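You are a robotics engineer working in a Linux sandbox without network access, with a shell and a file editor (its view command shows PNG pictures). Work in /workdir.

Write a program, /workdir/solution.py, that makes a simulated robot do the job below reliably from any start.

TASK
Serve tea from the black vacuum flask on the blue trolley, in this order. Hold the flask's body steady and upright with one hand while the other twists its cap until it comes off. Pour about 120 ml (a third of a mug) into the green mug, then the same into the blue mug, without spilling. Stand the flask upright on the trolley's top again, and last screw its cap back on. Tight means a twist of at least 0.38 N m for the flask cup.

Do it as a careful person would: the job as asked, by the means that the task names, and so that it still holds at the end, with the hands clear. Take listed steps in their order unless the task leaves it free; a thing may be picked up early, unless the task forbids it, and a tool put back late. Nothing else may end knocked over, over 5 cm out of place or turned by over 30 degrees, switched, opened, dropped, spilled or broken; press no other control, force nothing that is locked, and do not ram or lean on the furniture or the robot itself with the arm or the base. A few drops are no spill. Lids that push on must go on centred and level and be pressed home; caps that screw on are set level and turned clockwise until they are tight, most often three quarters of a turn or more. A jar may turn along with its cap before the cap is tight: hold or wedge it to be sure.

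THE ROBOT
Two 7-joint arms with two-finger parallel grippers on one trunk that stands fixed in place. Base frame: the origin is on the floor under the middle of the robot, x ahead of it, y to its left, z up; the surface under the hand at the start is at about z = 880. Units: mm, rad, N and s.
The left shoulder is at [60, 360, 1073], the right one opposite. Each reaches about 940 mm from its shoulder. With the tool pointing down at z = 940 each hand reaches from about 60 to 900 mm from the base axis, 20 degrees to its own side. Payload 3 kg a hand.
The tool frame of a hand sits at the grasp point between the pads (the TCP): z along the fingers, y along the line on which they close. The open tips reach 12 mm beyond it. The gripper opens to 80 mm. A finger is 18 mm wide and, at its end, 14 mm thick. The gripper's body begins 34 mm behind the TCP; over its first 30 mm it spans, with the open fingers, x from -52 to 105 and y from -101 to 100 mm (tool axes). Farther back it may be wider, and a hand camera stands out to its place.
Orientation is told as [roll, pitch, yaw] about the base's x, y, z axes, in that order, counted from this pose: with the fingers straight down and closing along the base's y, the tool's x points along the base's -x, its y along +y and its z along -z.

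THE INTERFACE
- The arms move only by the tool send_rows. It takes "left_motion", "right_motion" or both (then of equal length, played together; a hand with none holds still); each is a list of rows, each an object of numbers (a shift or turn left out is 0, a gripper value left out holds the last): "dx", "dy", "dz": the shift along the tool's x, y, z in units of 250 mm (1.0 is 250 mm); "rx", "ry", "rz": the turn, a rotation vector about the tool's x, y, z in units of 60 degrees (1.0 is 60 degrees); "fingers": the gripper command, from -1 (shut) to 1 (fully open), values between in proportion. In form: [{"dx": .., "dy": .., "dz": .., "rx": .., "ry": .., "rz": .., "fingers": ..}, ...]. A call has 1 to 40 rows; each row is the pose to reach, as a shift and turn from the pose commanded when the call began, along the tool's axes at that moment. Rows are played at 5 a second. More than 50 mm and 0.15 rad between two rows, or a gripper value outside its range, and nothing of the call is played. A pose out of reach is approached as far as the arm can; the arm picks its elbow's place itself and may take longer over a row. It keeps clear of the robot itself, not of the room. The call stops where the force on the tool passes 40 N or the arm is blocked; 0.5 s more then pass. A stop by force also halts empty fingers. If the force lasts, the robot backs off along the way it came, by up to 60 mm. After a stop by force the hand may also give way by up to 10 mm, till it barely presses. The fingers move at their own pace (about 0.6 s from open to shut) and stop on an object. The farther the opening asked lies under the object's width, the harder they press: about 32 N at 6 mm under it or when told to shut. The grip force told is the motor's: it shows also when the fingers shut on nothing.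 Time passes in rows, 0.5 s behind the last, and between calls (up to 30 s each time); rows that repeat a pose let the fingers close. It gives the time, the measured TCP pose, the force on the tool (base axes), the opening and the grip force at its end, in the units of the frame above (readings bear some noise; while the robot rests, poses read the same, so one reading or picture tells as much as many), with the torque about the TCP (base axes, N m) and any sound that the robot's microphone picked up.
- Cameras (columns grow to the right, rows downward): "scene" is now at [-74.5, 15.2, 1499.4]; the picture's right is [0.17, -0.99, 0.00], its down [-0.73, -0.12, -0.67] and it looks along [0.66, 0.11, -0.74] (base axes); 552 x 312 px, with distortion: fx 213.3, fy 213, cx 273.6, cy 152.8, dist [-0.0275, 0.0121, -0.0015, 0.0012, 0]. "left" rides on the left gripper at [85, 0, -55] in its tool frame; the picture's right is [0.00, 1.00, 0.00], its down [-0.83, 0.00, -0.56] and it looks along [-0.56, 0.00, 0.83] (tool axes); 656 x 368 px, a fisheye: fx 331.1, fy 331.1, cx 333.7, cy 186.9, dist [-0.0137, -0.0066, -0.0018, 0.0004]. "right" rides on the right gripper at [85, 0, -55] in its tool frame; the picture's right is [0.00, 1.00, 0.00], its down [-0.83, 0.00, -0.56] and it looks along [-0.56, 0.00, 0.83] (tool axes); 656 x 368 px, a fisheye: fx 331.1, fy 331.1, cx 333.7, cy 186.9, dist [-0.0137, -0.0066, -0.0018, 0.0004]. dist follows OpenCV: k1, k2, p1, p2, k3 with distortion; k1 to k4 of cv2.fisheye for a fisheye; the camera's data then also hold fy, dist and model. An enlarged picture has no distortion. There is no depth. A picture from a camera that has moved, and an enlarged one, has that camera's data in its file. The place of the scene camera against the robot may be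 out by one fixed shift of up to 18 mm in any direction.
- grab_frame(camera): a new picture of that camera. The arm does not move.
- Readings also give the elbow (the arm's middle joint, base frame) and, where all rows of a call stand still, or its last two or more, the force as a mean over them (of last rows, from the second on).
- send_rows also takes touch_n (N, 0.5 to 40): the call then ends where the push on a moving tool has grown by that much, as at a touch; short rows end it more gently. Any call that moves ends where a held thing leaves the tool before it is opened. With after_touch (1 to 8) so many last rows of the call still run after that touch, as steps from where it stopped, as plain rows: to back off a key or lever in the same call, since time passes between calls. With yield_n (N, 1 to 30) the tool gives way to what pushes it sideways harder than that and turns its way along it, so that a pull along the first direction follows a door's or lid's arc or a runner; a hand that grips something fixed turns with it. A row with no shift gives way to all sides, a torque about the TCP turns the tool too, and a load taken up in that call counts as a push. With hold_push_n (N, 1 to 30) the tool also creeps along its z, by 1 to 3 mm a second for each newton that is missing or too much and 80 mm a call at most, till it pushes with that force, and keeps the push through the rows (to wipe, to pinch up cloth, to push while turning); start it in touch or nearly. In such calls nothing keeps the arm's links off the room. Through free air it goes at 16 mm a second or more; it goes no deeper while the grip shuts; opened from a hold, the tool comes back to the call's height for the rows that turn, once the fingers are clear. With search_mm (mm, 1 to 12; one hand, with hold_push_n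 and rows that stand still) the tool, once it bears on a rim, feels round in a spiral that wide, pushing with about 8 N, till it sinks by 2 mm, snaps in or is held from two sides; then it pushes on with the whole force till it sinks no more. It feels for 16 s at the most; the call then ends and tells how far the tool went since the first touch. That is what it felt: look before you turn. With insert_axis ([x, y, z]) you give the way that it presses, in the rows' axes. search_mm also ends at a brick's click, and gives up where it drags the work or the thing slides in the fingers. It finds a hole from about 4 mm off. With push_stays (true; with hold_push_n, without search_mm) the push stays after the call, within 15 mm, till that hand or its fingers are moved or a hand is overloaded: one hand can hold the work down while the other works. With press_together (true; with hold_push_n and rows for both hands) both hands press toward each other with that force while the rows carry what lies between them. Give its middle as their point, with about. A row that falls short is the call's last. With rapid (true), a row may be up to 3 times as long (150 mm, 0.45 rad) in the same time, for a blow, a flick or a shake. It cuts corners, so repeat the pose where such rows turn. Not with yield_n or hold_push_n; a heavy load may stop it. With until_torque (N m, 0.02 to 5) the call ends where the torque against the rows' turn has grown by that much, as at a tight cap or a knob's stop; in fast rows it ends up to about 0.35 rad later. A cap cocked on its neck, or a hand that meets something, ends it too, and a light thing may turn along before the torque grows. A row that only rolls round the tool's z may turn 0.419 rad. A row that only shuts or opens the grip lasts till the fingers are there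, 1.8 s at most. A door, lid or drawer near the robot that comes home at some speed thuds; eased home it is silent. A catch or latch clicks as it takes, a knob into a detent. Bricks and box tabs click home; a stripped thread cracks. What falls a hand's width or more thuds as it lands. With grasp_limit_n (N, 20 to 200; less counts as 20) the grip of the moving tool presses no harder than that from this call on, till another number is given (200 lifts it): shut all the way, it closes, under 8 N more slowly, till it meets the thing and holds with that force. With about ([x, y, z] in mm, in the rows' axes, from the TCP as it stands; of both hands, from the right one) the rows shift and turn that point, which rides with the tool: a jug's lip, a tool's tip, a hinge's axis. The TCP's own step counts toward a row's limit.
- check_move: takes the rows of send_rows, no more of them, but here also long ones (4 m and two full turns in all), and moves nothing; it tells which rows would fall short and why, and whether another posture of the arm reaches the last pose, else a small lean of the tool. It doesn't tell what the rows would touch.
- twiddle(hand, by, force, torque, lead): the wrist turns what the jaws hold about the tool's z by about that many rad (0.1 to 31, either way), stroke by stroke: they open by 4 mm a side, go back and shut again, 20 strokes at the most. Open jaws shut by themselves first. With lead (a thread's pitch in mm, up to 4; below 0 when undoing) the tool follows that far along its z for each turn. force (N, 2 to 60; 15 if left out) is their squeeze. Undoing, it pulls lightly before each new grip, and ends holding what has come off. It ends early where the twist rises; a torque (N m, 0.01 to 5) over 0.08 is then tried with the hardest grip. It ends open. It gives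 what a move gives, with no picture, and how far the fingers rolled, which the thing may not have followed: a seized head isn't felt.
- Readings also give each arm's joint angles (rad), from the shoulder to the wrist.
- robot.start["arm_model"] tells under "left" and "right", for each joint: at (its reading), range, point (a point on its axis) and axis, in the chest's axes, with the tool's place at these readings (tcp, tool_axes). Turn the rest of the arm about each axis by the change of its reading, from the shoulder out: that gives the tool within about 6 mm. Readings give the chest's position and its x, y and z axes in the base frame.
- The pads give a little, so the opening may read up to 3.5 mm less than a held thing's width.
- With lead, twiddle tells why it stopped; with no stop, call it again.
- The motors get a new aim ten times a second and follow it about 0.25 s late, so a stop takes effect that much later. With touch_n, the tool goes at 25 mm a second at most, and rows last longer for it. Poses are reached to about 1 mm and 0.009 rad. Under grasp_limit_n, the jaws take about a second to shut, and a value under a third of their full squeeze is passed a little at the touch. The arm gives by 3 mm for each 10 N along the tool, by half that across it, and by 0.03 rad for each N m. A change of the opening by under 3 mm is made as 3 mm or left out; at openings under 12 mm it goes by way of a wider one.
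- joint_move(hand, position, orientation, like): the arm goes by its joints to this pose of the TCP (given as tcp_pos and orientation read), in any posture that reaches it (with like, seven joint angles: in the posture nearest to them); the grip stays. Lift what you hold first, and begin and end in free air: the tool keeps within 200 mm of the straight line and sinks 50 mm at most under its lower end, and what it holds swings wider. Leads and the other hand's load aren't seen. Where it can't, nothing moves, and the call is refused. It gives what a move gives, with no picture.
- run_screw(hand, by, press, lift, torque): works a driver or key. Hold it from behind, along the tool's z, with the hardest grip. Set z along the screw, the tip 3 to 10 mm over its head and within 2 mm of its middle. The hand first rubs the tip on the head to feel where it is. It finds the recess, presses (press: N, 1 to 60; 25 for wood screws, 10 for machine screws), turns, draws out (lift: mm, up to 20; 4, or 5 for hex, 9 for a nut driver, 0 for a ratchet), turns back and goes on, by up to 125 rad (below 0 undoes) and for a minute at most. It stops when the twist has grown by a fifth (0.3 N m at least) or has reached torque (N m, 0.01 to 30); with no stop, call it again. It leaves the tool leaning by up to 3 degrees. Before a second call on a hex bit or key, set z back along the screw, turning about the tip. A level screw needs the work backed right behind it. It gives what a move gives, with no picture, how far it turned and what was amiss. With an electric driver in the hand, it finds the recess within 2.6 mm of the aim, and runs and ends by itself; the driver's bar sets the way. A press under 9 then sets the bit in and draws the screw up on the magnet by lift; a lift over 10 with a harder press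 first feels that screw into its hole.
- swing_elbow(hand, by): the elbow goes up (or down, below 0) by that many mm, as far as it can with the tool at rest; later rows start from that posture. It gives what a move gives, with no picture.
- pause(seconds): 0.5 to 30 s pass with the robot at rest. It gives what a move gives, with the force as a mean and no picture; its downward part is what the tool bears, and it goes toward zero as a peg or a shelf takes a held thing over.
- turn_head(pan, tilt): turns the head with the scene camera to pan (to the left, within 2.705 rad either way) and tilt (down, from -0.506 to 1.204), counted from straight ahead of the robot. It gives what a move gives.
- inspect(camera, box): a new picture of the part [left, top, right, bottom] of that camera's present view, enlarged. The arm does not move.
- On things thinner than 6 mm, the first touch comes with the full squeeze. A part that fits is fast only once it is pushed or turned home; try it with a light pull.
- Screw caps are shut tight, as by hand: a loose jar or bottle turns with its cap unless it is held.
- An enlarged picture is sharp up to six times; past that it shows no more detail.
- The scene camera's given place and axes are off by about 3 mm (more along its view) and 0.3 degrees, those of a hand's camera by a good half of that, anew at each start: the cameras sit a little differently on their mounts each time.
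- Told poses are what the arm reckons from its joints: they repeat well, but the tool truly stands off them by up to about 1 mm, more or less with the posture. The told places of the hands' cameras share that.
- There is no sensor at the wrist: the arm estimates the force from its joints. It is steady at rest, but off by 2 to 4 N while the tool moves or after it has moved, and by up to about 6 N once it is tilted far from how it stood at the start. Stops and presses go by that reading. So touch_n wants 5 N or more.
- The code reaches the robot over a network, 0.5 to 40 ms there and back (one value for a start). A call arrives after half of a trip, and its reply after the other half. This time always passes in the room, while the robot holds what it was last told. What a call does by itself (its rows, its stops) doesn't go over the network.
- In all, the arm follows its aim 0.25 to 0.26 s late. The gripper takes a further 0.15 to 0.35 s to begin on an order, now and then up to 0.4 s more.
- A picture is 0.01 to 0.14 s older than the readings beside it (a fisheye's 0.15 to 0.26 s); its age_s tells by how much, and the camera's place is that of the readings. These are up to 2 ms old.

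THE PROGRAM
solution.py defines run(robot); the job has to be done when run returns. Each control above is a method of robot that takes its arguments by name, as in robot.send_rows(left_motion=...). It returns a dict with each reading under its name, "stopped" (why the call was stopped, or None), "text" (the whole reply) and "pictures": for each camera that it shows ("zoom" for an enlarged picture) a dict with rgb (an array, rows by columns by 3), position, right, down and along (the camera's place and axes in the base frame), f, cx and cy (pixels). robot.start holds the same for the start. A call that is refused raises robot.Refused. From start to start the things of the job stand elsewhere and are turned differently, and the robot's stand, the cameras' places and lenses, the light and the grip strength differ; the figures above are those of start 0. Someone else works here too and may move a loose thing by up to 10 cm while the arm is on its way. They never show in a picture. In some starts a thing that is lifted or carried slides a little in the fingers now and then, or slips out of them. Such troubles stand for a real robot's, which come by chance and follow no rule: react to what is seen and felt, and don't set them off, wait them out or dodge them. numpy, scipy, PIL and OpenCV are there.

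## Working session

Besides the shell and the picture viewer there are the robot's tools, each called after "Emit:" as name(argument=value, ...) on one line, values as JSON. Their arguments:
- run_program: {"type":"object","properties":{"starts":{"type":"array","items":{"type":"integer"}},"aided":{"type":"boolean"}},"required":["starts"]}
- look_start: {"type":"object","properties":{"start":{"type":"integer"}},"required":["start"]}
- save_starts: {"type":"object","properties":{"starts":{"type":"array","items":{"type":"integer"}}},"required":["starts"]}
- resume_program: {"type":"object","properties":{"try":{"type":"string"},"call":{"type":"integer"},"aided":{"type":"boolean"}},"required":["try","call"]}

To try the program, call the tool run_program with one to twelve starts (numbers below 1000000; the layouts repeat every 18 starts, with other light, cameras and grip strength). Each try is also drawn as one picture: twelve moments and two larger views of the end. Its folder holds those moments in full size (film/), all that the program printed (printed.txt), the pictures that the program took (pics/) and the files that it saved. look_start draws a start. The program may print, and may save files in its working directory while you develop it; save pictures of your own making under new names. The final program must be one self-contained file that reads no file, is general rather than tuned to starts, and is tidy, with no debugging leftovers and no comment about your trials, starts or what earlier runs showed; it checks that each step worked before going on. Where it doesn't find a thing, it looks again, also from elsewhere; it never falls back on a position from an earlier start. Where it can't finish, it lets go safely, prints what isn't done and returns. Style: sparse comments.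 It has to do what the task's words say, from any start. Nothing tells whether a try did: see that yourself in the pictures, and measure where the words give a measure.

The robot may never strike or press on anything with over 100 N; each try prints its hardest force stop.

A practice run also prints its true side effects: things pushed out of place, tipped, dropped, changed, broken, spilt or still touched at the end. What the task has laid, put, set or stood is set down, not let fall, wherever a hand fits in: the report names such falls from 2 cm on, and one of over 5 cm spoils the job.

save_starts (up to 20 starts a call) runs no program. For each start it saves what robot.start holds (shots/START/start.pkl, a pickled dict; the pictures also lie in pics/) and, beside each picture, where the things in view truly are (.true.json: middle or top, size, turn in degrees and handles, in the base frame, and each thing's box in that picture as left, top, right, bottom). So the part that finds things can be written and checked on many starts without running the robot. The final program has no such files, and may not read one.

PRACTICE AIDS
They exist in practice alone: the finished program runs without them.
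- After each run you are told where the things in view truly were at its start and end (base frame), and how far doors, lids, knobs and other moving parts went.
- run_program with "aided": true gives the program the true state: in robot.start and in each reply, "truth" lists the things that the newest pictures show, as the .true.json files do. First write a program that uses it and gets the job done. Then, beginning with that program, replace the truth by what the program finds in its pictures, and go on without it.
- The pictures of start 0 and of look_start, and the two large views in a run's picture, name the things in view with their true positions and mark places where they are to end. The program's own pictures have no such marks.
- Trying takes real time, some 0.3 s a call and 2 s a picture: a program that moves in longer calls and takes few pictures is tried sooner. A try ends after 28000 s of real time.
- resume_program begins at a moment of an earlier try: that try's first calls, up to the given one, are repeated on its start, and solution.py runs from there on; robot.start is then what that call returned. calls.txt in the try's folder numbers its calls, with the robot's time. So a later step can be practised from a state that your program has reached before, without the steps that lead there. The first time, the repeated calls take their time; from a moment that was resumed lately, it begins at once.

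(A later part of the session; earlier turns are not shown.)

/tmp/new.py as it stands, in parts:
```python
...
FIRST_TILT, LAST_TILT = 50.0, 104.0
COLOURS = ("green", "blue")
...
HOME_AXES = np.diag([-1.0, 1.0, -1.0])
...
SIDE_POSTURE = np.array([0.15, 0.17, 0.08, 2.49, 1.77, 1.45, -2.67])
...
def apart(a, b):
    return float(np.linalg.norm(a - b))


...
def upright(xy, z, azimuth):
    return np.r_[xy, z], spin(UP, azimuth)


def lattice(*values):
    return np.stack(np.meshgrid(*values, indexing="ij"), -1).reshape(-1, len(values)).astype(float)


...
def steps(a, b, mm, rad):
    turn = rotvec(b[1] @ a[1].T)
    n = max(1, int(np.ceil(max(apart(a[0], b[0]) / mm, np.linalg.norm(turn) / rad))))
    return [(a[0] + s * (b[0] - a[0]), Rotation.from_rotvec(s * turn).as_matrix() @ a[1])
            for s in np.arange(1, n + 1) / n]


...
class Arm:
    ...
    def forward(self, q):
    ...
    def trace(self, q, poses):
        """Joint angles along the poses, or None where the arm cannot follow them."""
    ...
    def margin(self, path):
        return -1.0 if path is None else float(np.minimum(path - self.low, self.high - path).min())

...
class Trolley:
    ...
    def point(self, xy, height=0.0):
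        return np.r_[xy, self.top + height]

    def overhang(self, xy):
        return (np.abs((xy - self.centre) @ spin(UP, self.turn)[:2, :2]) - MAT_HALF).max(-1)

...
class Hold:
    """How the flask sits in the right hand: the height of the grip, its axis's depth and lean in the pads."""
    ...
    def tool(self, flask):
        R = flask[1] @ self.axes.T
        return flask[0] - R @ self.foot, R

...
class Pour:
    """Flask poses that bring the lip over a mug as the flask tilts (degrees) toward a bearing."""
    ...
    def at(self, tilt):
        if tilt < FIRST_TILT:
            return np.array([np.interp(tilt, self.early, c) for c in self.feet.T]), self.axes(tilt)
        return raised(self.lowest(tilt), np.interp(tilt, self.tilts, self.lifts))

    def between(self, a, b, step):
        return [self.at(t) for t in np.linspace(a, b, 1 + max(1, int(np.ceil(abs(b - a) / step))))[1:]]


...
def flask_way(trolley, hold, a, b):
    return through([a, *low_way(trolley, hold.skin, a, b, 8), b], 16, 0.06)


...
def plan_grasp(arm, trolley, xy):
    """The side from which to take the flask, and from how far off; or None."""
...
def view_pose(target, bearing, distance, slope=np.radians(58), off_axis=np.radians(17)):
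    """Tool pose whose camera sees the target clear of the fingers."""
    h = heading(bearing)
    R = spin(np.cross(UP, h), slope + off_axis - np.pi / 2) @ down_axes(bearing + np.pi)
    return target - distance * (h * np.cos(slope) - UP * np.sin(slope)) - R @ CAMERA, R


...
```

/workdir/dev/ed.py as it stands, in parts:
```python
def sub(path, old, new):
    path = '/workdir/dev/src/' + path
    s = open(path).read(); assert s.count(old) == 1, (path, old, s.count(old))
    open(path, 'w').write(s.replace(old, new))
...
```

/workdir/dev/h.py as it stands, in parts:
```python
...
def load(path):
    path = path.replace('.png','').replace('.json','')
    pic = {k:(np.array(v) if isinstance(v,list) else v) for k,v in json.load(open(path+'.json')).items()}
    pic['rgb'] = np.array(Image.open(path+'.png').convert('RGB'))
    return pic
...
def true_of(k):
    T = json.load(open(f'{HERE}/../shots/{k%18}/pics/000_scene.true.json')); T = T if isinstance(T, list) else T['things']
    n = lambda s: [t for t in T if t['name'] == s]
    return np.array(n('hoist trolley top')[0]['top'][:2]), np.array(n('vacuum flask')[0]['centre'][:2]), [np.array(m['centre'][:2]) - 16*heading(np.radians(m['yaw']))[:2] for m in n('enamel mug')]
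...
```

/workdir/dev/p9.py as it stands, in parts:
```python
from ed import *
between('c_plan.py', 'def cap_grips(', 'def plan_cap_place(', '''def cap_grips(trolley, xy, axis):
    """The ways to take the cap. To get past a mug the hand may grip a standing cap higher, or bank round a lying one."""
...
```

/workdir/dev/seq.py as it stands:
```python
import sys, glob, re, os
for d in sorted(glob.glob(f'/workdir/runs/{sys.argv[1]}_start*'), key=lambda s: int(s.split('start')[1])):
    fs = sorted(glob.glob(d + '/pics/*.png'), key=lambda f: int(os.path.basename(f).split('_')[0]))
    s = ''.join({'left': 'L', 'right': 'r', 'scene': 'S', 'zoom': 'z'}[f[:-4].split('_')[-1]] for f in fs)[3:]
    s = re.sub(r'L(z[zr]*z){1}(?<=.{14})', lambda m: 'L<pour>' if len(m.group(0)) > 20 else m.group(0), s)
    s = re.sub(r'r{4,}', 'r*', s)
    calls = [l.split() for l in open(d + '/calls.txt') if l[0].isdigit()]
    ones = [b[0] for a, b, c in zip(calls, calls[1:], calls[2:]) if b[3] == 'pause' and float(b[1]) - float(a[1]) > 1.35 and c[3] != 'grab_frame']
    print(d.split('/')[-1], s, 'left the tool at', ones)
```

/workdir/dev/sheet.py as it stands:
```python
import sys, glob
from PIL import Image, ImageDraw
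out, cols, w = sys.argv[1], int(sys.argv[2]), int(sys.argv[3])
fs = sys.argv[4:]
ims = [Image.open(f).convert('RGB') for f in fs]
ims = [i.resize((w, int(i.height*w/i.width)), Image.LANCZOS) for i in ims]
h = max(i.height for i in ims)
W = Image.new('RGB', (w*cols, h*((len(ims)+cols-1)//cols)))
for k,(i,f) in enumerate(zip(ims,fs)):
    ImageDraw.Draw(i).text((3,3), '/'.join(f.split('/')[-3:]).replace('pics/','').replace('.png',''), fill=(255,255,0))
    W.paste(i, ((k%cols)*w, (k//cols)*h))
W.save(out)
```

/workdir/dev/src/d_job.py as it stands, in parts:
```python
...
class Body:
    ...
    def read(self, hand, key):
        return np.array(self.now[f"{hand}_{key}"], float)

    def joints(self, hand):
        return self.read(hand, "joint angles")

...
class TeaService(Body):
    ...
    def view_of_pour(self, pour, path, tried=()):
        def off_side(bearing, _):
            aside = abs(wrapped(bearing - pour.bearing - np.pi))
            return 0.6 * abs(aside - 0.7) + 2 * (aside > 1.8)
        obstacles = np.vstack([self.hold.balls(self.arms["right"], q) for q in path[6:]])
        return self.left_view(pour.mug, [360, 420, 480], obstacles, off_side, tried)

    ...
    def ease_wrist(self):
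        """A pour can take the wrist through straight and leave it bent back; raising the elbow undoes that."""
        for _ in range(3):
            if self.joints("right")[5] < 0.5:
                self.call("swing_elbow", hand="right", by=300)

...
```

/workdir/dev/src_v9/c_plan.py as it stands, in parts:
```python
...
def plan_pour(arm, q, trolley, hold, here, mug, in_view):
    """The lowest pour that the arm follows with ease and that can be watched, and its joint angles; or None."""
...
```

```bash
cd /workdir/dev; cat > t103.py <<'E'
import sys
exec(open('h.py').read()); exec(open('src/d_job.py').read())
def job_for(k, swap):
    st = pickle.load(open(f'../shots/{k}/start.pkl','rb'))
    c, f, mugs = true_of(k)
    job = TeaService.__new__(TeaService); job.now = dict(st); job.arms = {h: Arm(st, h) for h in ('left','right')}
    tr = job.trolley = Trolley(c, 0.0); tr.top = 884.0; job.hold = Hold()
    tr.things = dict(zip(COLOURS, mugs[::-1] if swap else mugs))
    job.lookout = view_pose(tr.point(tr.centre - [45, 0], 40), -np.pi / 2, 540, 1.08, 0.47)
    L = job.arms['left']; q0 = np.array(st['left_joint angles'])
    job.now['left_joint angles'] = L.trace(q0, steps(L.forward(q0)[0], job.lookout, 40, 0.12))[-1]
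    job.now['left_tcp_pos'] = job.lookout[0]; job.now['left_orientation'] = Rotation.from_matrix(job.lookout[1] @ HOME_AXES).as_euler('xyz')
    az, _ = plan_grasp(job.arms['right'], tr, f)
    here = upright(f, tr.top, az); q = job.arms['right'].trace(SIDE_POSTURE, [job.hold.tool(here)])[-1]
    return job, here, q
def options(job, here, q, mug, most=60):
    arm, trolley, hold = job.arms['right'], job.trolley, job.hold
    opts = []
    for bearing, hand_side in np.radians(lattice(np.arange(-20, 181, 10), np.arange(-60, 76, 15))):
        if 40 < np.degrees(bearing + hand_side) < 165:
            pour = Pour(trolley, hold, mug, bearing, hand_side)
            cost = (pour.lifts[4:8].mean() / 25 + (pour.feet[:, 2].max() - trolley.top) / 150
                    + max(0.0, trolley.overhang(pour.feet[0, :2]) + 30) / 100 + 0.15 * abs(abs(hand_side) - 0.7) + apart(pour.feet[0], here[0]) / 2000)
            opts.append((cost, pour))
    out = []
    for cost, pour in sorted(opts, key=lambda o: o[0])[:most]:
        way, tilting = flask_way(trolley, hold, here, pour.at(0)), pour.between(0, LAST_TILT, 8)
        path = arm.trace(q, [hold.tool(f) for f in way[::-4][::-1] + tilting])
        if path is not None:
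            lift = max(foot[2] for foot, _ in way) - pour.feet[0, 2]
            cost += (lift / 200 + 6 * max(0.0, 0.4 - arm.margin(path[-len(tilting):])) + 3 * max(0.0, 0.2 - arm.margin(path)))
            out.append((cost, pour, path[-len(tilting) - 1:]))
    return sorted(out, key=lambda o: o[0])
def show(o): 
    c, p, path = o
    return f'{np.degrees([p.bearing,p.hand_side]).round()} cost {c:.2f} q6 {path[:,5].min():.2f} q5 {path[-1,4]:.1f} lifts {p.lifts[4:8].mean():.0f} foot {p.feet[:,2].max()-884:.0f}'
if __name__ == '__main__':
  for k in range(int(sys.argv[1]), 18, 2):
    job, here, q = job_for(k, 0)
    for colour in COLOURS:
        O = options(job, here, q, job.trolley.things[colour], 200)
        a = next(o for o in O if job.view_of_pour(o[1], o[2]))
        s = f'{k} {job.trolley.things[colour].round()} | {show(a)}'
        if a[2][:,5].min() < 0.45:
            b = next((o for o in O if o[2][:,5].min() > 0.45 and job.view_of_pour(o[1], o[2])), None)
            s += '  ==> ' + (show(b) if b else 'none')
        print(s, flush=True)
E
(OMP_NUM_THREADS=1 python3 t103.py 0 > /tmp/a0 2>&1 & OMP_NUM_THREADS=1 python3 t103.py 1 > /tmp/a1 2>&1; wait); sort -n /tmp/a0 /tmp/a1 | cut -c1-220
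```

```text
0 [496. 158.] | [80. 45.] cost 0.68 q6 1.44 q5 0.4 lifts 9 foot 42
0 [719.  83.] | [30. 30.] cost 0.71 q6 0.44 q5 0.5 lifts 9 foot 41  ==> [30. 45.] cost 0.71 q6 0.80 q5 0.7 lifts 9 foot 42
1 [394. 139.] | [100.  30.] cost 0.69 q6 1.30 q5 0.1 lifts 9 foot 41
1 [603. 137.] | [60. 45.] cost 0.70 q6 1.23 q5 0.6 lifts 9 foot 42
2 [ 509. -178.] | [40. 60.] cost 1.33 q6 1.56 q5 0.6 lifts 9 foot 42
2 [533.  -1.] | [150. -30.] cost 1.23 q6 0.27 q5 0.4 lifts 9 foot 41  ==> [130. -15.] cost 1.25 q6 0.61 q5 -0.3 lifts 9 foot 41
3 [410. 140.] | [100.  45.] cost 0.71 q6 1.63 q5 0.2 lifts 9 foot 42
3 [759.  79.] | [30. 45.] cost 0.74 q6 0.83 q5 0.7 lifts 9 foot 42
4 [370. 104.] | [90. 45.] cost 0.72 q6 1.46 q5 0.3 lifts 9 foot 42
4 [693. -42.] | [30. 45.] cost 0.75 q6 0.98 q5 0.7 lifts 9 foot 42
5 [498. 112.] | [70. 45.] cost 0.72 q6 1.31 q5 0.4 lifts 9 foot 42
5 [758. -26.] | [20. 45.] cost 0.76 q6 0.79 q5 0.8 lifts 9 foot 42
6 [ 664. -176.] | [10. 75.] cost 0.91 q6 1.47 q5 1.2 lifts 9 foot 61
6 [500. -64.] | [50. 60.] cost 0.83 q6 1.52 q5 0.6 lifts 9 foot 42
7 [477.  33.] | [160. -30.] cost 0.69 q6 0.28 q5 0.5 lifts 9 foot 41  ==> [120.  30.] cost 0.72 q6 1.64 q5 -0.1 lifts 9 foot 41
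7 [711. 143.] | [ 80. -30.] cost 0.70 q6 -0.06 q5 0.1 lifts 9 foot 41  ==> [110. -30.] cost 0.75 q6 0.50 q5 0.2 lifts 9 foot 41
8 [412. 140.] | [80. 30.] cost 0.77 q6 1.06 q5 0.2 lifts 10 foot 44
8 [520.  -9.] | [70. 45.] cost 0.70 q6 1.46 q5 0.3 lifts 9 foot 42
9 [ 734. -106.] | [10. 45.] cost 0.73 q6 0.70 q5 0.8 lifts 9 foot 42
9 [675. 119.] | [30. 45.] cost 0.72 q6 0.71 q5 0.7 lifts 9 foot 42
10 [539.  76.] | [ 90. -30.] cost 0.72 q6 -0.08 q5 -0.7 lifts 9 foot 41  ==> [80. 30.] cost 0.72 q6 1.24 q5 0.2 lifts 9 foot 41
10 [683. -53.] | [40. 30.] cost 0.69 q6 0.84 q5 0.4 lifts 9 foot 41
11 [441.  57.] | [70. 45.] cost 0.70 q6 1.32 q5 0.4 lifts 9 foot 42
11 [566. 160.] | [100. -30.] cost 0.81 q6 0.08 q5 -0.4 lifts 9 foot 41  ==> [90. 15.] cost 0.84 q6 1.04 q5 0.0 lifts 9 foot 41
12 [549.  73.] | [80. 45.] cost 0.69 q6 1.58 q5 0.4 lifts 9 foot 42
12 [890. 101.] | [ 90. -45.] cost 1.16 q6 0.25 q5 0.5 lifts 9 foot 42  ==> [-10.  75.] cost 1.26 q6 0.63 q5 1.4 lifts 9 foot 76
13 [367. 125.] | [130.  30.] cost 0.72 q6 1.60 q5 -0.1 lifts 9 foot 41
13 [735. 208.] | [ 90. -30.] cost 0.78 q6 0.21 q5 0.2 lifts 9 foot 41  ==> [30. 60.] cost 0.81 q6 0.97 q5 1.0 lifts 9 foot 42
14 [506.  89.] | [80. 45.] cost 0.69 q6 1.51 q5 0.3 lifts 9 foot 42
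14 [690. -54.] | [30. 45.] cost 0.70 q6 0.99 q5 0.7 lifts 9 foot 42
15 [525.  20.] | [70. 45.] cost 0.71 q6 1.44 q5 0.4 lifts 9 foot 42
15 [684. -48.] | [30. 45.] cost 0.71 q6 0.98 q5 0.7 lifts 9 foot 42
16 [317. -24.] | [130.  30.] cost 0.72 q6 1.47 q5 -0.2 lifts 9 foot 41
16 [704.  96.] | [50. 30.] cost 0.75 q6 0.85 q5 0.4 lifts 9 foot 41
17 [472.  63.] | [90. 45.] cost 0.69 q6 1.62 q5 0.2 lifts 9 foot 42
17 [797. 184.] | [ 90. -45.] cost 0.83 q6 -0.03 q5 0.4 lifts 9 foot 42  ==> [10. 60.] cost 1.18 q6 0.57 q5 1.1 lifts 9 foot 76
```

```bash
cd /workdir/dev; python3 - <<'E'
from ed import *
sub('c_plan.py','''                     + 3 * max(0.0, 0.2 - arm.margin(path)))
''','''                     + 3 * max(0.0, 0.2 - arm.margin(path)))
            cost += 2 * max(0.0, 0.5 - path[:, 5].min())  # A wrist that goes through straight may stay bent back.
''')
sub('d_job.py','''        """A pour can take the wrist through straight and leave it bent back; raising the elbow undoes that."""
        for _ in range(3):
            if self.joints("right")[5] < 0.5:
''','''        """Raises the right elbow where the wrist is straight or bent back."""
        for _ in range(3):
            if self.joints("right")[5] < 0.3:
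''')
E
cat > t104.py <<'E'
import sys
src=open('t103.py').read().split("if __name__")[0]; exec(src)
for k in range(int(sys.argv[1]), 18, 2):
  for swap in (0,1):
    job, here, q = job_for(k, swap); s=f'{k}'
    for colour in COLOURS:
        t=time.time(); pour, path = plan_pour(job.arms['right'], q, job.trolley, job.hold, here, job.trolley.things[colour], job.view_of_pour)
        s += f' | {job.trolley.things[colour].round()} {show((time.time()-t,pour,path))} m {job.arms["right"].margin(path):.2f}'.replace('cost','t')
        here, q = pour.at(0), path[0]
    print(s, flush=True)
E
(OMP_NUM_THREADS=1 python3 t104.py 0 > /tmp/a0 2>&1 & OMP_NUM_THREADS=1 python3 t104.py 1 > /tmp/a1 2>&1; wait); sort -n /tmp/a0 /tmp/a1 | cut -c1-220; sh build.sh
```

```text
0 | [496. 158.] [80. 45.] t 0.73 q6 1.44 q5 0.4 lifts 9 foot 42 m 0.86 | [719.  83.] [30. 45.] t 0.31 q6 0.80 q5 0.7 lifts 9 foot 42 m 0.64
0 | [719.  83.] [30. 45.] t 0.36 q6 0.80 q5 0.7 lifts 9 foot 42 m 0.64 | [496. 158.] [90. 30.] t 1.98 q6 1.28 q5 0.2 lifts 9 foot 41 m 0.87
1 | [394. 139.] [100.  30.] t 1.64 q6 1.30 q5 0.1 lifts 9 foot 41 m 0.86 | [603. 137.] [50. 45.] t 0.33 q6 1.03 q5 0.6 lifts 9 foot 42 m 0.60
1 | [603. 137.] [60. 45.] t 0.37 q6 1.23 q5 0.6 lifts 9 foot 42 m 0.77 | [394. 139.] [100.  30.] t 2.52 q6 1.30 q5 0.1 lifts 9 foot 41 m 0.86
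2 | [ 509. -178.] [40. 60.] t 1.28 q6 1.56 q5 0.6 lifts 9 foot 42 m 0.39 | [533.  -1.] [130. -15.] t 1.58 q6 0.61 q5 -0.3 lifts 9 foot 41 m 0.89
2 | [533.  -1.] [130. -15.] t 1.12 q6 0.61 q5 -0.3 lifts 9 foot 41 m 0.89 | [ 509. -178.] [150. -30.] t 0.87 q6 0.35 q5 0.7 lifts 9 foot 41 m 0.60
3 | [410. 140.] [100.  45.] t 0.55 q6 1.63 q5 0.2 lifts 9 foot 42 m 0.97 | [759.  79.] [20. 45.] t 0.33 q6 0.60 q5 0.8 lifts 9 foot 42 m 0.51
3 | [759.  79.] [30. 45.] t 0.50 q6 0.83 q5 0.7 lifts 9 foot 42 m 0.63 | [410. 140.] [130.  30.] t 0.75 q6 1.69 q5 -0.1 lifts 9 foot 41 m 0.60
4 | [370. 104.] [90. 45.] t 0.50 q6 1.46 q5 0.3 lifts 9 foot 42 m 0.71 | [693. -42.] [20. 45.] t 0.41 q6 0.78 q5 0.8 lifts 9 foot 42 m 0.35
4 | [693. -42.] [30. 45.] t 0.45 q6 0.98 q5 0.7 lifts 9 foot 42 m 0.46 | [370. 104.] [120.  30.] t 1.01 q6 1.51 q5 -0.1 lifts 9 foot 41 m 1.02
5 | [498. 112.] [70. 45.] t 0.37 q6 1.31 q5 0.4 lifts 9 foot 42 m 0.66 | [758. -26.] [10. 45.] t 0.37 q6 0.57 q5 0.8 lifts 9 foot 42 m 0.38
5 | [758. -26.] [20. 45.] t 0.41 q6 0.79 q5 0.8 lifts 9 foot 42 m 0.56 | [498. 112.] [110.  30.] t 1.05 q6 1.61 q5 0.0 lifts 9 foot 41 m 0.78
6 | [ 664. -176.] [10. 75.] t 0.55 q6 1.47 q5 1.2 lifts 9 foot 61 m 0.41 | [500. -64.] [50. 60.] t 0.36 q6 1.52 q5 0.6 lifts 9 foot 42 m 0.44
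6 | [500. -64.] [50. 60.] t 0.36 q6 1.52 q5 0.6 lifts 9 foot 42 m 0.44 | [ 664. -176.] [10. 75.] t 0.55 q6 1.47 q5 1.2 lifts 9 foot 61 m 0.41
7 | [477.  33.] [120.  30.] t 0.99 q6 1.64 q5 -0.1 lifts 9 foot 41 m 0.73 | [711. 143.] [ 90. -15.] t 1.71 q6 0.54 q5 -0.0 lifts 9 foot 41 m 0.77
7 | [711. 143.] [110. -30.] t 1.61 q6 0.50 q5 0.2 lifts 9 foot 41 m 0.98 | [477.  33.] [150. -15.] t 0.83 q6 0.56 q5 -0.1 lifts 9 foot 41 m 0.51
8 | [412. 140.] [80. 30.] t 0.87 q6 1.06 q5 0.2 lifts 10 foot 44 m 0.45 | [520.  -9.] [60. 45.] t 0.34 q6 1.32 q5 0.4 lifts 9 foot 42 m 0.51
8 | [520.  -9.] [70. 45.] t 0.35 q6 1.46 q5 0.3 lifts 9 foot 42 m 0.74 | [412. 140.] [80. 30.] t 0.76 q6 1.06 q5 0.2 lifts 10 foot 44 m 0.45
9 | [ 734. -106.] [10. 45.] t 0.57 q6 0.70 q5 0.8 lifts 9 foot 42 m 0.36 | [675. 119.] [50. 45.] t 0.51 q6 1.13 q5 0.6 lifts 9 foot 42 m 0.59
9 | [675. 119.] [30. 45.] t 0.44 q6 0.71 q5 0.7 lifts 9 foot 42 m 0.56 | [ 734. -106.] [10. 45.] t 0.71 q6 0.70 q5 0.8 lifts 9 foot 42 m 0.36
10 | [539.  76.] [80. 30.] t 0.60 q6 1.24 q5 0.2 lifts 9 foot 41 m 0.84 | [683. -53.] [30. 45.] t 0.40 q6 0.99 q5 0.7 lifts 9 foot 42 m 0.43
10 | [683. -53.] [40. 30.] t 0.50 q6 0.84 q5 0.4 lifts 9 foot 41 m 0.44 | [539.  76.] [80. 30.] t 0.61 q6 1.24 q5 0.2 lifts 9 foot 41 m 0.84
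11 | [441.  57.] [70. 45.] t 0.29 q6 1.32 q5 0.4 lifts 9 foot 42 m 0.47 | [566. 160.] [90. 15.] t 0.72 q6 1.04 q5 0.0 lifts 9 foot 41 m 0.79
11 | [566. 160.] [90. 15.] t 0.74 q6 1.04 q5 0.0 lifts 9 foot 41 m 0.79 | [441.  57.] [130.  30.] t 0.65 q6 1.66 q5 -0.2 lifts 9 foot 41 m 0.48
12 | [549.  73.] [80. 45.] t 0.34 q6 1.58 q5 0.4 lifts 9 foot 42 m 0.83 | [890. 101.] [-10.  75.] t 2.31 q6 0.63 q5 1.4 lifts 9 foot 76 m 0.57
12 | [890. 101.] [-10.  75.] t 2.18 q6 0.63 q5 1.4 lifts 9 foot 76 m 0.57 | [549.  73.] [140. -15.] t 2.21 q6 0.66 q5 -0.1 lifts 9 foot 41 m 0.36
13 | [367. 125.] [130.  30.] t 0.86 q6 1.60 q5 -0.1 lifts 9 foot 41 m 0.89 | [735. 208.] [30. 60.] t 0.78 q6 0.95 q5 1.0 lifts 9 foot 42 m 0.49
13 | [735. 208.] [30. 60.] t 1.53 q6 0.97 q5 1.0 lifts 9 foot 42 m 0.49 | [367. 125.] [160. -15.] t 0.73 q6 0.57 q5 -0.2 lifts 9 foot 41 m 0.72
14 | [506.  89.] [80. 45.] t 0.93 q6 1.51 q5 0.3 lifts 9 foot 42 m 0.93 | [690. -54.] [30. 45.] t 0.55 q6 0.99 q5 0.7 lifts 9 foot 42 m 0.45
14 | [690. -54.] [30. 45.] t 0.47 q6 0.99 q5 0.7 lifts 9 foot 42 m 0.45 | [506.  89.] [80. 45.] t 1.09 q6 1.51 q5 0.3 lifts 9 foot 42 m 0.93
15 | [525.  20.] [70. 45.] t 0.36 q6 1.44 q5 0.4 lifts 9 foot 42 m 0.75 | [684. -48.] [30. 45.] t 0.32 q6 0.98 q5 0.7 lifts 9 foot 42 m 0.43
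15 | [684. -48.] [30. 45.] t 0.49 q6 0.98 q5 0.7 lifts 9 foot 42 m 0.43 | [525.  20.] [80. 45.] t 0.28 q6 1.58 q5 0.3 lifts 9 foot 42 m 1.00
16 | [317. -24.] [130.  30.] t 1.16 q6 1.47 q5 -0.2 lifts 9 foot 41 m 0.85 | [704.  96.] [40. 45.] t 0.57 q6 0.97 q5 0.7 lifts 9 foot 42 m 0.72
16 | [704.  96.] [50. 30.] t 0.66 q6 0.85 q5 0.4 lifts 9 foot 41 m 0.51 | [317. -24.] [160. -15.] t 1.68 q6 0.50 q5 0.1 lifts 9 foot 41 m 0.41
17 | [472.  63.] [90. 45.] t 0.38 q6 1.62 q5 0.2 lifts 9 foot 42 m 1.06 | [797. 184.] [10. 60.] t 2.34 q6 0.57 q5 1.1 lifts 9 foot 76 m 0.52
17 | [797. 184.] [10. 60.] t 2.14 q6 0.57 q5 1.1 lifts 9 foot 76 m 0.52 | [472.  63.] [150. -15.] t 2.15 q6 0.58 q5 -0.2 lifts 9 foot 41 m 0.52
1685 solution.py
```

```bash
cd /workdir; cp solution.py dev/final_v10.py; rm -rf dev/src_v10; cp -r dev/src dev/src_v10; md5sum solution.py; grep -c -i "spy\|truth\|pickle" solution.py; python3 -c "print([(s,s%18) for s in (172,173,174,175,178,179,180,182,187,169,170,176)])"
```

```text
2be7afb305f7b5052d71bcf284c8f2f4  solution.py
0
[(172, 10), (173, 11), (174, 12), (175, 13), (178, 16), (179, 17), (180, 0), (182, 2), (187, 7), (169, 7), (170, 8), (176, 14)]
```

Emit:
run_program(starts=[169,170,171,172,173,174,175,176,178,179,180,182])

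```text
start 169: the program ran to its end; ended at 370 s after 483 calls; force stops 0; side effects: none; picture: runs/054_start169/film.png
truly, at the start (base frame, mm): vacuum flask middle [623.0, -39.0, 1002.0], turned -144.0 degrees; enamel mug middle [476.0, 17.0, 923.0], turned -94.0 degrees; enamel mug middle [723.0, 134.0, 923.0], turned -40.0 degrees; hoist trolley top top [600.0, -20.0, 883.0], turned 90.0 degrees; flask cup middle [623.0, -39.0, 1102.0], turned -144.0 degrees
truly, at the end (base frame, mm): vacuum flask middle [388.0, -163.0, 1002.0], turned -142.0 degrees; enamel mug middle [476.0, 17.0, 923.0], turned -94.0 degrees; enamel mug middle [723.0, 134.0, 923.0], turned -40.0 degrees; hoist trolley top top [600.0, -20.0, 883.0], turned 90.0 degrees; flask cup middle [388.0, -163.0, 1102.0], turned -25.0 degrees
The green mug: 121 ml
The blue mug: 121 ml
Cap: turned 344 degrees, up to 0.60 N m
Tea is served.

start 170: the program ran to its end; ended at 319 s after 398 calls; force stops 0; side effects: none; picture: runs/054_start170/film.png
truly, at the start (base frame, mm): vacuum flask middle [435.0, -159.0, 1002.0], turned 123.0 degrees; enamel mug middle [520.0, -25.0, 923.0], turned -91.0 degrees; enamel mug middle [411.0, 124.0, 923.0], turned -94.0 degrees; hoist trolley top top [600.0, -20.0, 883.0], turned 90.0 degrees; flask cup middle [435.0, -159.0, 1102.0], turned 123.0 degrees
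truly, at the end (base frame, mm): vacuum flask middle [435.0, -159.0, 1002.0], turned 115.0 degrees; enamel mug middle [520.0, -25.0, 923.0], turned -91.0 degrees; enamel mug middle [411.0, 124.0, 923.0], turned -94.0 degrees; hoist trolley top top [600.0, -20.0, 883.0], turned 90.0 degrees; flask cup middle [435.0, -159.0, 1102.0], turned -38.0 degrees
The green mug: 120 ml
The blue mug: 124 ml
Cap: turned 354 degrees, up to 0.58 N m
Tea is served.

start 171: the program ran to its end; ended at 308 s after 385 calls; force stops 0; side effects: none; picture: runs/054_start171/film.png
truly, at the start (base frame, mm): vacuum flask middle [432.0, -56.0, 1002.0], turned 25.0 degrees; enamel mug middle [687.0, 109.0, 923.0], turned -39.0 degrees; enamel mug middle [722.0, -116.0, 923.0], turned -139.0 degrees; hoist trolley top top [650.0, -20.0, 883.0], turned 90.0 degrees; flask cup middle [432.0, -56.0, 1102.0], turned 25.0 degrees
truly, at the end (base frame, mm): vacuum flask middle [432.0, -56.0, 1002.0], turned 11.0 degrees; enamel mug middle [687.0, 109.0, 923.0], turned -39.0 degrees; enamel mug middle [722.0, -116.0, 923.0], turned -139.0 degrees; hoist trolley top top [650.0, -20.0, 883.0], turned 90.0 degrees; flask cup middle [432.0, -56.0, 1102.0], turned 141.0 degrees
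The green mug: 120 ml
The blue mug: 121 ml
Cap: turned 355 degrees, up to 0.59 N m
Tea is served.

start 172: the program ran to its end; ended at 357 s after 435 calls; force stops 0; side effects: none; picture: runs/054_start172/film.png
truly, at the start (base frame, mm): vacuum flask middle [538.0, -221.0, 1002.0], turned 152.0 degrees; enamel mug middle [555.0, 77.0, 923.0], turned 3.0 degrees; enamel mug middle [699.0, -56.0, 923.0], turned -10.0 degrees; hoist trolley top top [600.0, -70.0, 883.0], turned 90.0 degrees; flask cup middle [538.0, -221.0, 1102.0], turned 152.0 degrees
truly, at the end (base frame, mm): vacuum flask middle [519.0, -180.0, 1002.0], turned 150.0 degrees; enamel mug middle [555.0, 77.0, 923.0], turned 3.0 degrees; enamel mug middle [699.0, -56.0, 923.0], turned -10.0 degrees; hoist trolley top top [600.0, -70.0, 883.0], turned 90.0 degrees; flask cup middle [519.0, -180.0, 1102.0], turned -90.0 degrees
The green mug: 117 ml
The blue mug: 119 ml
Cap: turned 336 degrees, up to 0.61 N m
Tea is served.

start 173: the program ran to its end; ended at 333 s after 407 calls; force stops 0; side effects: none; picture: runs/054_start173/film.png
truly, at the start (base frame, mm): vacuum flask middle [337.0, -176.0, 1002.0], turned -72.0 degrees; enamel mug middle [425.0, 61.0, 923.0], turned 167.0 degrees; enamel mug middle [582.0, 163.0, 923.0], turned 11.0 degrees; hoist trolley top top [600.0, 30.0, 883.0], turned 90.0 degrees; flask cup middle [337.0, -176.0, 1102.0], turned -72.0 degrees
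truly, at the end (base frame, mm): vacuum flask middle [377.0, -136.0, 1002.0], turned -109.0 degrees; enamel mug middle [425.0, 61.0, 923.0], turned 167.0 degrees; enamel mug middle [582.0, 163.0, 923.0], turned 11.0 degrees; hoist trolley top top [600.0, 30.0, 883.0], turned 90.0 degrees; flask cup middle [377.0, -136.0, 1102.0], turned -113.0 degrees
The green mug: 121 ml
The blue mug: 123 ml
Cap: turned 350 degrees, up to 0.70 N m
Tea is served.

start 174: the program ran to its end; ended at 603 s after 703 calls; force stops 0; side effects: none; picture: runs/054_start174/film.png
truly, at the start (base frame, mm): vacuum flask middle [501.0, -172.0, 1002.0], turned -107.0 degrees; enamel mug middle [552.0, 89.0, 923.0], turned 79.0 degrees; enamel mug middle [876.0, 93.0, 923.0], turned -148.0 degrees; hoist trolley top top [650.0, -20.0, 883.0], turned 90.0 degrees; flask cup middle [501.0, -172.0, 1102.0], turned -107.0 degrees
truly, at the end (base frame, mm): vacuum flask middle [501.0, -172.0, 1002.0], turned -108.0 degrees; enamel mug middle [552.0, 89.0, 923.0], turned 79.0 degrees; enamel mug middle [876.0, 93.0, 923.0], turned -148.0 degrees; hoist trolley top top [650.0, -20.0, 883.0], turned 90.0 degrees; flask cup middle [501.0, -172.0, 1102.0], turned 8.0 degrees
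The green mug: 117 ml
Could not pour into the blue mug: the flask could not be brought over the mug, or the tea not be seen
Cap: turned 341 degrees, up to 0.62 N m
Not done: pour into the blue mug

start 175: the program ran to its end; ended at 357 s after 443 calls; force stops 0; side effects: none; picture: runs/054_start175/film.png
truly, at the start (base frame, mm): vacuum flask middle [556.0, -123.0, 1002.0], turned 86.0 degrees; enamel mug middle [379.0, 113.0, 923.0], turned -44.0 degrees; enamel mug middle [719.0, 205.0, 923.0], turned -169.0 degrees; hoist trolley top top [600.0, 30.0, 883.0], turned 90.0 degrees; flask cup middle [556.0, -123.0, 1102.0], turned 86.0 degrees
truly, at the end (base frame, mm): vacuum flask middle [556.0, -123.0, 1002.0], turned 90.0 degrees; enamel mug middle [379.0, 113.0, 923.0], turned -44.0 degrees; enamel mug middle [719.0, 205.0, 923.0], turned -169.0 degrees; hoist trolley top top [600.0, 30.0, 883.0], turned 90.0 degrees; flask cup middle [556.0, -123.0, 1102.0], turned -110.0 degrees
The green mug: 123 ml
The blue mug: 121 ml
Cap: turned 345 degrees, up to 0.59 N m
Tea is served.

start 176: the program ran to its end; ended at 322 s after 404 calls; force stops 0; side effects: none; picture: runs/054_start176/film.png
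truly, at the start (base frame, mm): vacuum flask middle [504.0, -115.0, 1002.0], turned 167.0 degrees; enamel mug middle [492.0, 97.0, 923.0], turned 152.0 degrees; enamel mug middle [706.0, -55.0, 923.0], turned -4.0 degrees; hoist trolley top top [600.0, -70.0, 883.0], turned 90.0 degrees; flask cup middle [504.0, -115.0, 1102.0], turned 167.0 degrees
truly, at the end (base frame, mm): vacuum flask middle [506.0, -115.0, 1002.0], turned 167.0 degrees; enamel mug middle [492.0, 97.0, 923.0], turned 152.0 degrees; enamel mug middle [706.0, -55.0, 923.0], turned -4.0 degrees; hoist trolley top top [600.0, -70.0, 883.0], turned 90.0 degrees; flask cup middle [506.0, -115.0, 1102.0], turned 12.0 degrees
The green mug: 119 ml
The blue mug: 122 ml
Cap: turned 346 degrees, up to 0.63 N m
Tea is served.

start 178: the program ran to its end; ended at 354 s after 458 calls; force stops 0; side effects: none; picture: runs/054_start178/film.png
truly, at the start (base frame, mm): vacuum flask middle [538.0, -232.0, 1002.0], turned 10.0 degrees; enamel mug middle [333.0, -23.0, 923.0], turned 4.0 degrees; enamel mug middle [720.0, 98.0, 923.0], turned 5.0 degrees; hoist trolley top top [550.0, -70.0, 883.0], turned 90.0 degrees; flask cup middle [538.0, -232.0, 1102.0], turned 10.0 degrees
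truly, at the end (base frame, mm): vacuum flask middle [499.0, -193.0, 1002.0], turned 13.0 degrees; enamel mug middle [333.0, -23.0, 923.0], turned 4.0 degrees; enamel mug middle [720.0, 98.0, 923.0], turned 5.0 degrees; hoist trolley top top [550.0, -70.0, 883.0], turned 90.0 degrees; flask cup middle [499.0, -193.0, 1102.0], turned 133.0 degrees
truly, parts that move: hoist trolley top drawer slides from 0 (shut) to 396 (open) mm: 0 at the start, 0 to 0 on the way, 0 at the end
The green mug: 122 ml
The blue mug: 117 ml
Cap: turned 336 degrees, up to 0.68 N m
Tea is served.

start 179: the program ran to its end; ended at 367 s after 445 calls; force stops 0; side effects: none; picture: runs/054_start179/film.png
truly, at the start (base frame, mm): vacuum flask middle [481.0, -98.0, 1002.0], turned 144.0 degrees; enamel mug middle [481.0, 76.0, 923.0], turned 57.0 degrees; enamel mug middle [799.0, 168.0, 923.0], turned -82.0 degrees; hoist trolley top top [600.0, 30.0, 883.0], turned 90.0 degrees; flask cup middle [481.0, -98.0, 1102.0], turned 144.0 degrees
truly, at the end (base frame, mm): vacuum flask middle [481.0, -99.0, 1002.0], turned 141.0 degrees; enamel mug middle [481.0, 76.0, 923.0], turned 57.0 degrees; enamel mug middle [799.0, 168.0, 923.0], turned -82.0 degrees; hoist trolley top top [600.0, 30.0, 883.0], turned 90.0 degrees; flask cup middle [481.0, -99.0, 1102.0], turned -104.0 degrees
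The green mug: 123 ml
The blue mug: 120 ml
Cap: turned 356 degrees, up to 0.58 N m
Tea is served.

start 180: the program ran to its end; ended at 416 s after 477 calls; force stops 0; side effects: none; picture: runs/054_start180/film.png
truly, at the start (base frame, mm): vacuum flask middle [475.0, -66.0, 1002.0], turned -3.0 degrees; enamel mug middle [492.0, 143.0, 923.0], turned -106.0 degrees; enamel mug middle [735.0, 83.0, 923.0], turned 1.0 degrees; hoist trolley top top [650.0, -20.0, 883.0], turned 90.0 degrees; flask cup middle [475.0, -66.0, 1102.0], turned -3.0 degrees
truly, at the end (base frame, mm): vacuum flask middle [439.0, -170.0, 1002.0], turned -13.0 degrees; enamel mug middle [492.0, 143.0, 923.0], turned -106.0 degrees; enamel mug middle [735.0, 83.0, 923.0], turned 1.0 degrees; hoist trolley top top [650.0, -20.0, 883.0], turned 90.0 degrees; flask cup middle [439.0, -170.0, 1102.0], turned 102.0 degrees
The green mug: 122 ml
The blue mug: 117 ml
Cap: turned 347 degrees, up to 0.62 N m
Tea is served.

start 182: the program ran to its end; ended at 366 s after 451 calls; force stops 0; side effects: none; picture: runs/054_start182/film.png
truly, at the start (base frame, mm): vacuum flask middle [377.0, -89.0, 1002.0], turned -31.0 degrees; enamel mug middle [547.0, 7.0, 923.0], turned 28.0 degrees; enamel mug middle [512.0, -194.0, 923.0], turned -78.0 degrees; hoist trolley top top [550.0, -70.0, 883.0], turned 90.0 degrees; flask cup middle [377.0, -89.0, 1102.0], turned -31.0 degrees
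truly, at the end (base frame, mm): vacuum flask middle [338.0, -89.0, 1002.0], turned -33.0 degrees; enamel mug middle [547.0, 7.0, 923.0], turned 28.0 degrees; enamel mug middle [512.0, -194.0, 923.0], turned -78.0 degrees; hoist trolley top top [550.0, -70.0, 883.0], turned 90.0 degrees; flask cup middle [338.0, -89.0, 1102.0], turned 173.0 degrees
The green mug: 117 ml
The blue mug: 122 ml
Cap: turned 355 degrees, up to 0.66 N m
Tea is served.
```

```bash
cd /workdir; python3 dev/seq.py 054 2>&1 | cut -c1-260; ls runs/054_start174/pics | grep png | awk -F_ '$1>=215 && $1<=330' | tr '\n' ' ' | sed 's/.png//g'
```

```text
054_start169 SLzzLSzLr*Lr*LrrLLzLzr*Lzr*L<pour>r*Lzr*Lzr*L<pour>r*Lzr*LzrrLzLzLLLLLLLr left the tool at []
054_start170 SLzzLSzLrrrLLzLzr*Lzr*L<pour>r*Lzr*Lzr*L<pour>r*Lzr*LzrrLzLzLLLLLLr left the tool at []
054_start171 SLzzLSzLrrrLLzLzr*Lzr*L<pour>r*Lzr*Lzr*L<pour>r*Lzr*LzrrLzLzLLLLLr left the tool at []
054_start172 SLzzLSzLrrrLr*LrrLLzLzr*Lzr*L<pour>r*Lzr*Lzr*L<pour>r*Lzr*LzrrLzLzLLLLLr left the tool at []
054_start173 SLzzLSzLrrrLLzLzr*Lzr*L<pour>r*Lzr*Lzr*L<pour>r*Lzr*LzrrLzLzLLLLLLLLr left the tool at []
054_start174 SLzzLSzLrrrLLzLzr*Lzr*L<pour>r*Lzr*Lzr*Lr*LzLrrrLzr*Lr*LzLrrLzr*Lr*LzLrrLzr*Lr*LzLrrrLzr*Lr*LzLrrrLzr*Lr*LzLrrLzr*Lr*LzLrrLzr*Lr*LzLr*LzrrLzLzLLLLLr left the tool at []
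054_start175 SLzzLSzLrrrLLzLzr*Lzr*L<pour>r*Lzr*Lzr*L<pour>r*LzLr*LzrrLzLzLLLLLr left the tool at ['53']
054_start176 SLzzLSzLrrrLLzLzr*Lzr*L<pour>r*Lzr*Lzr*L<pour>r*Lzr*LzrrLzLzLLLLLr left the tool at []
054_start178 SLzzLSzLrrrLr*LrrLLzLzr*Lzr*L<pour>r*Lzr*Lzr*L<pour>r*Lzr*LzrrLzLzLLLLLLr left the tool at ['71']
054_start179 SLzzLSzLrrrLLzLzr*Lzr*L<pour>r*Lzr*Lr*L<pour>r*LLr*LzrrLzLzLLLLLLr left the tool at []
054_start180 SLzzLSzLr*Lr*Lr*LrrLLzLzr*Lzr*L<pour>r*Lzr*Lzr*L<pour>r*Lzr*LzrrLzLzLzLzLLLLLr left the tool at []
054_start182 SLzzLSzLrrrLLzLzLr*Lzr*L<pour>r*Lzr*Lzr*L<pour>r*Lzr*LzrrLzLzLLLLLr left the tool at []
215_right 217_right 219_right 222_right 224_right 226_right 228_right 230_right 232_right 234_right 236_right 239_right 241_right 243_right 245_right 248_left 249_zoom 250_right 252_right 254_right 257_right 259_right 261_right 263_right 267_left 270_right 272_right 274_right 276_right 278_right 280_right 282_right 285_left 286_zoom 290_left 292_right 293_right 295_right 298_left 299_zoom 300_right 303_right 305_right 307_right 309_right 311_right 313_right 317_left 320_right 322_right 324_right 326_right 328_right 330_right 
```

View /workdir/runs/054_start174/film.png

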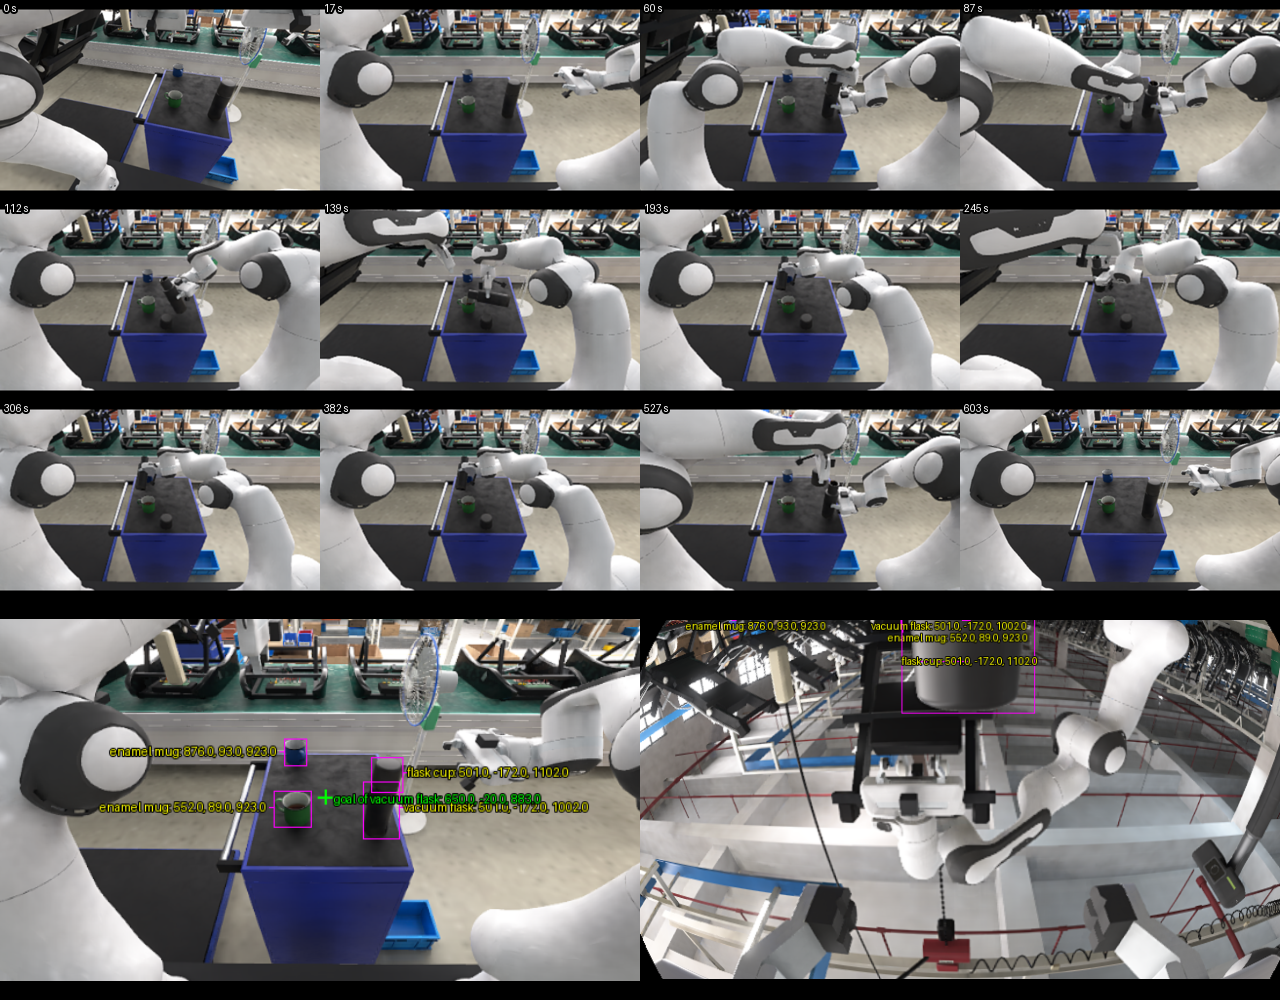

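```bash
cd /workdir; P=runs/054_start174/pics; python3 dev/sheet.py dev/o.png 3 600 $P/248_left.png $P/267_left.png $P/285_left.png $P/290_left.png $P/317_left.png $(ls $P/*_left.png | awk -F/ '{split($4,a,"_"); if (a[1]>350 && a[1]<375) print}' | head -1); for f in 248 267 290 317; do cut -c1-60 $P/${f}_left.json; echo; done; ls runs/054_start179/pics | grep "left.png" | tr '\n' ' '
```

```text
{"position": [602.9, 226.8, 1395.3], "right": [1.0, 0.001, 0

{"position": [676.0, 177.4, 1301.7], "right": [0.341, 0.94, 

{"position": [314.7, 115.6, 1326.3], "right": [0.1724, 0.985

{"position": [676.6, 177.5, 1302.1], "right": [0.3399, 0.940

000_left.png 008_left.png 012_left.png 020_left.png 060_left.png 072_left.png 077_left.png 103_left.png 123_left.png 229_left.png 265_left.png 283_left.png 375_left.png 379_left.png 412_left.png 426_left.png 431_left.png 438_left.png 440_left.png 442_left.png 444_left.png 446_left.png 448_left.png 
```

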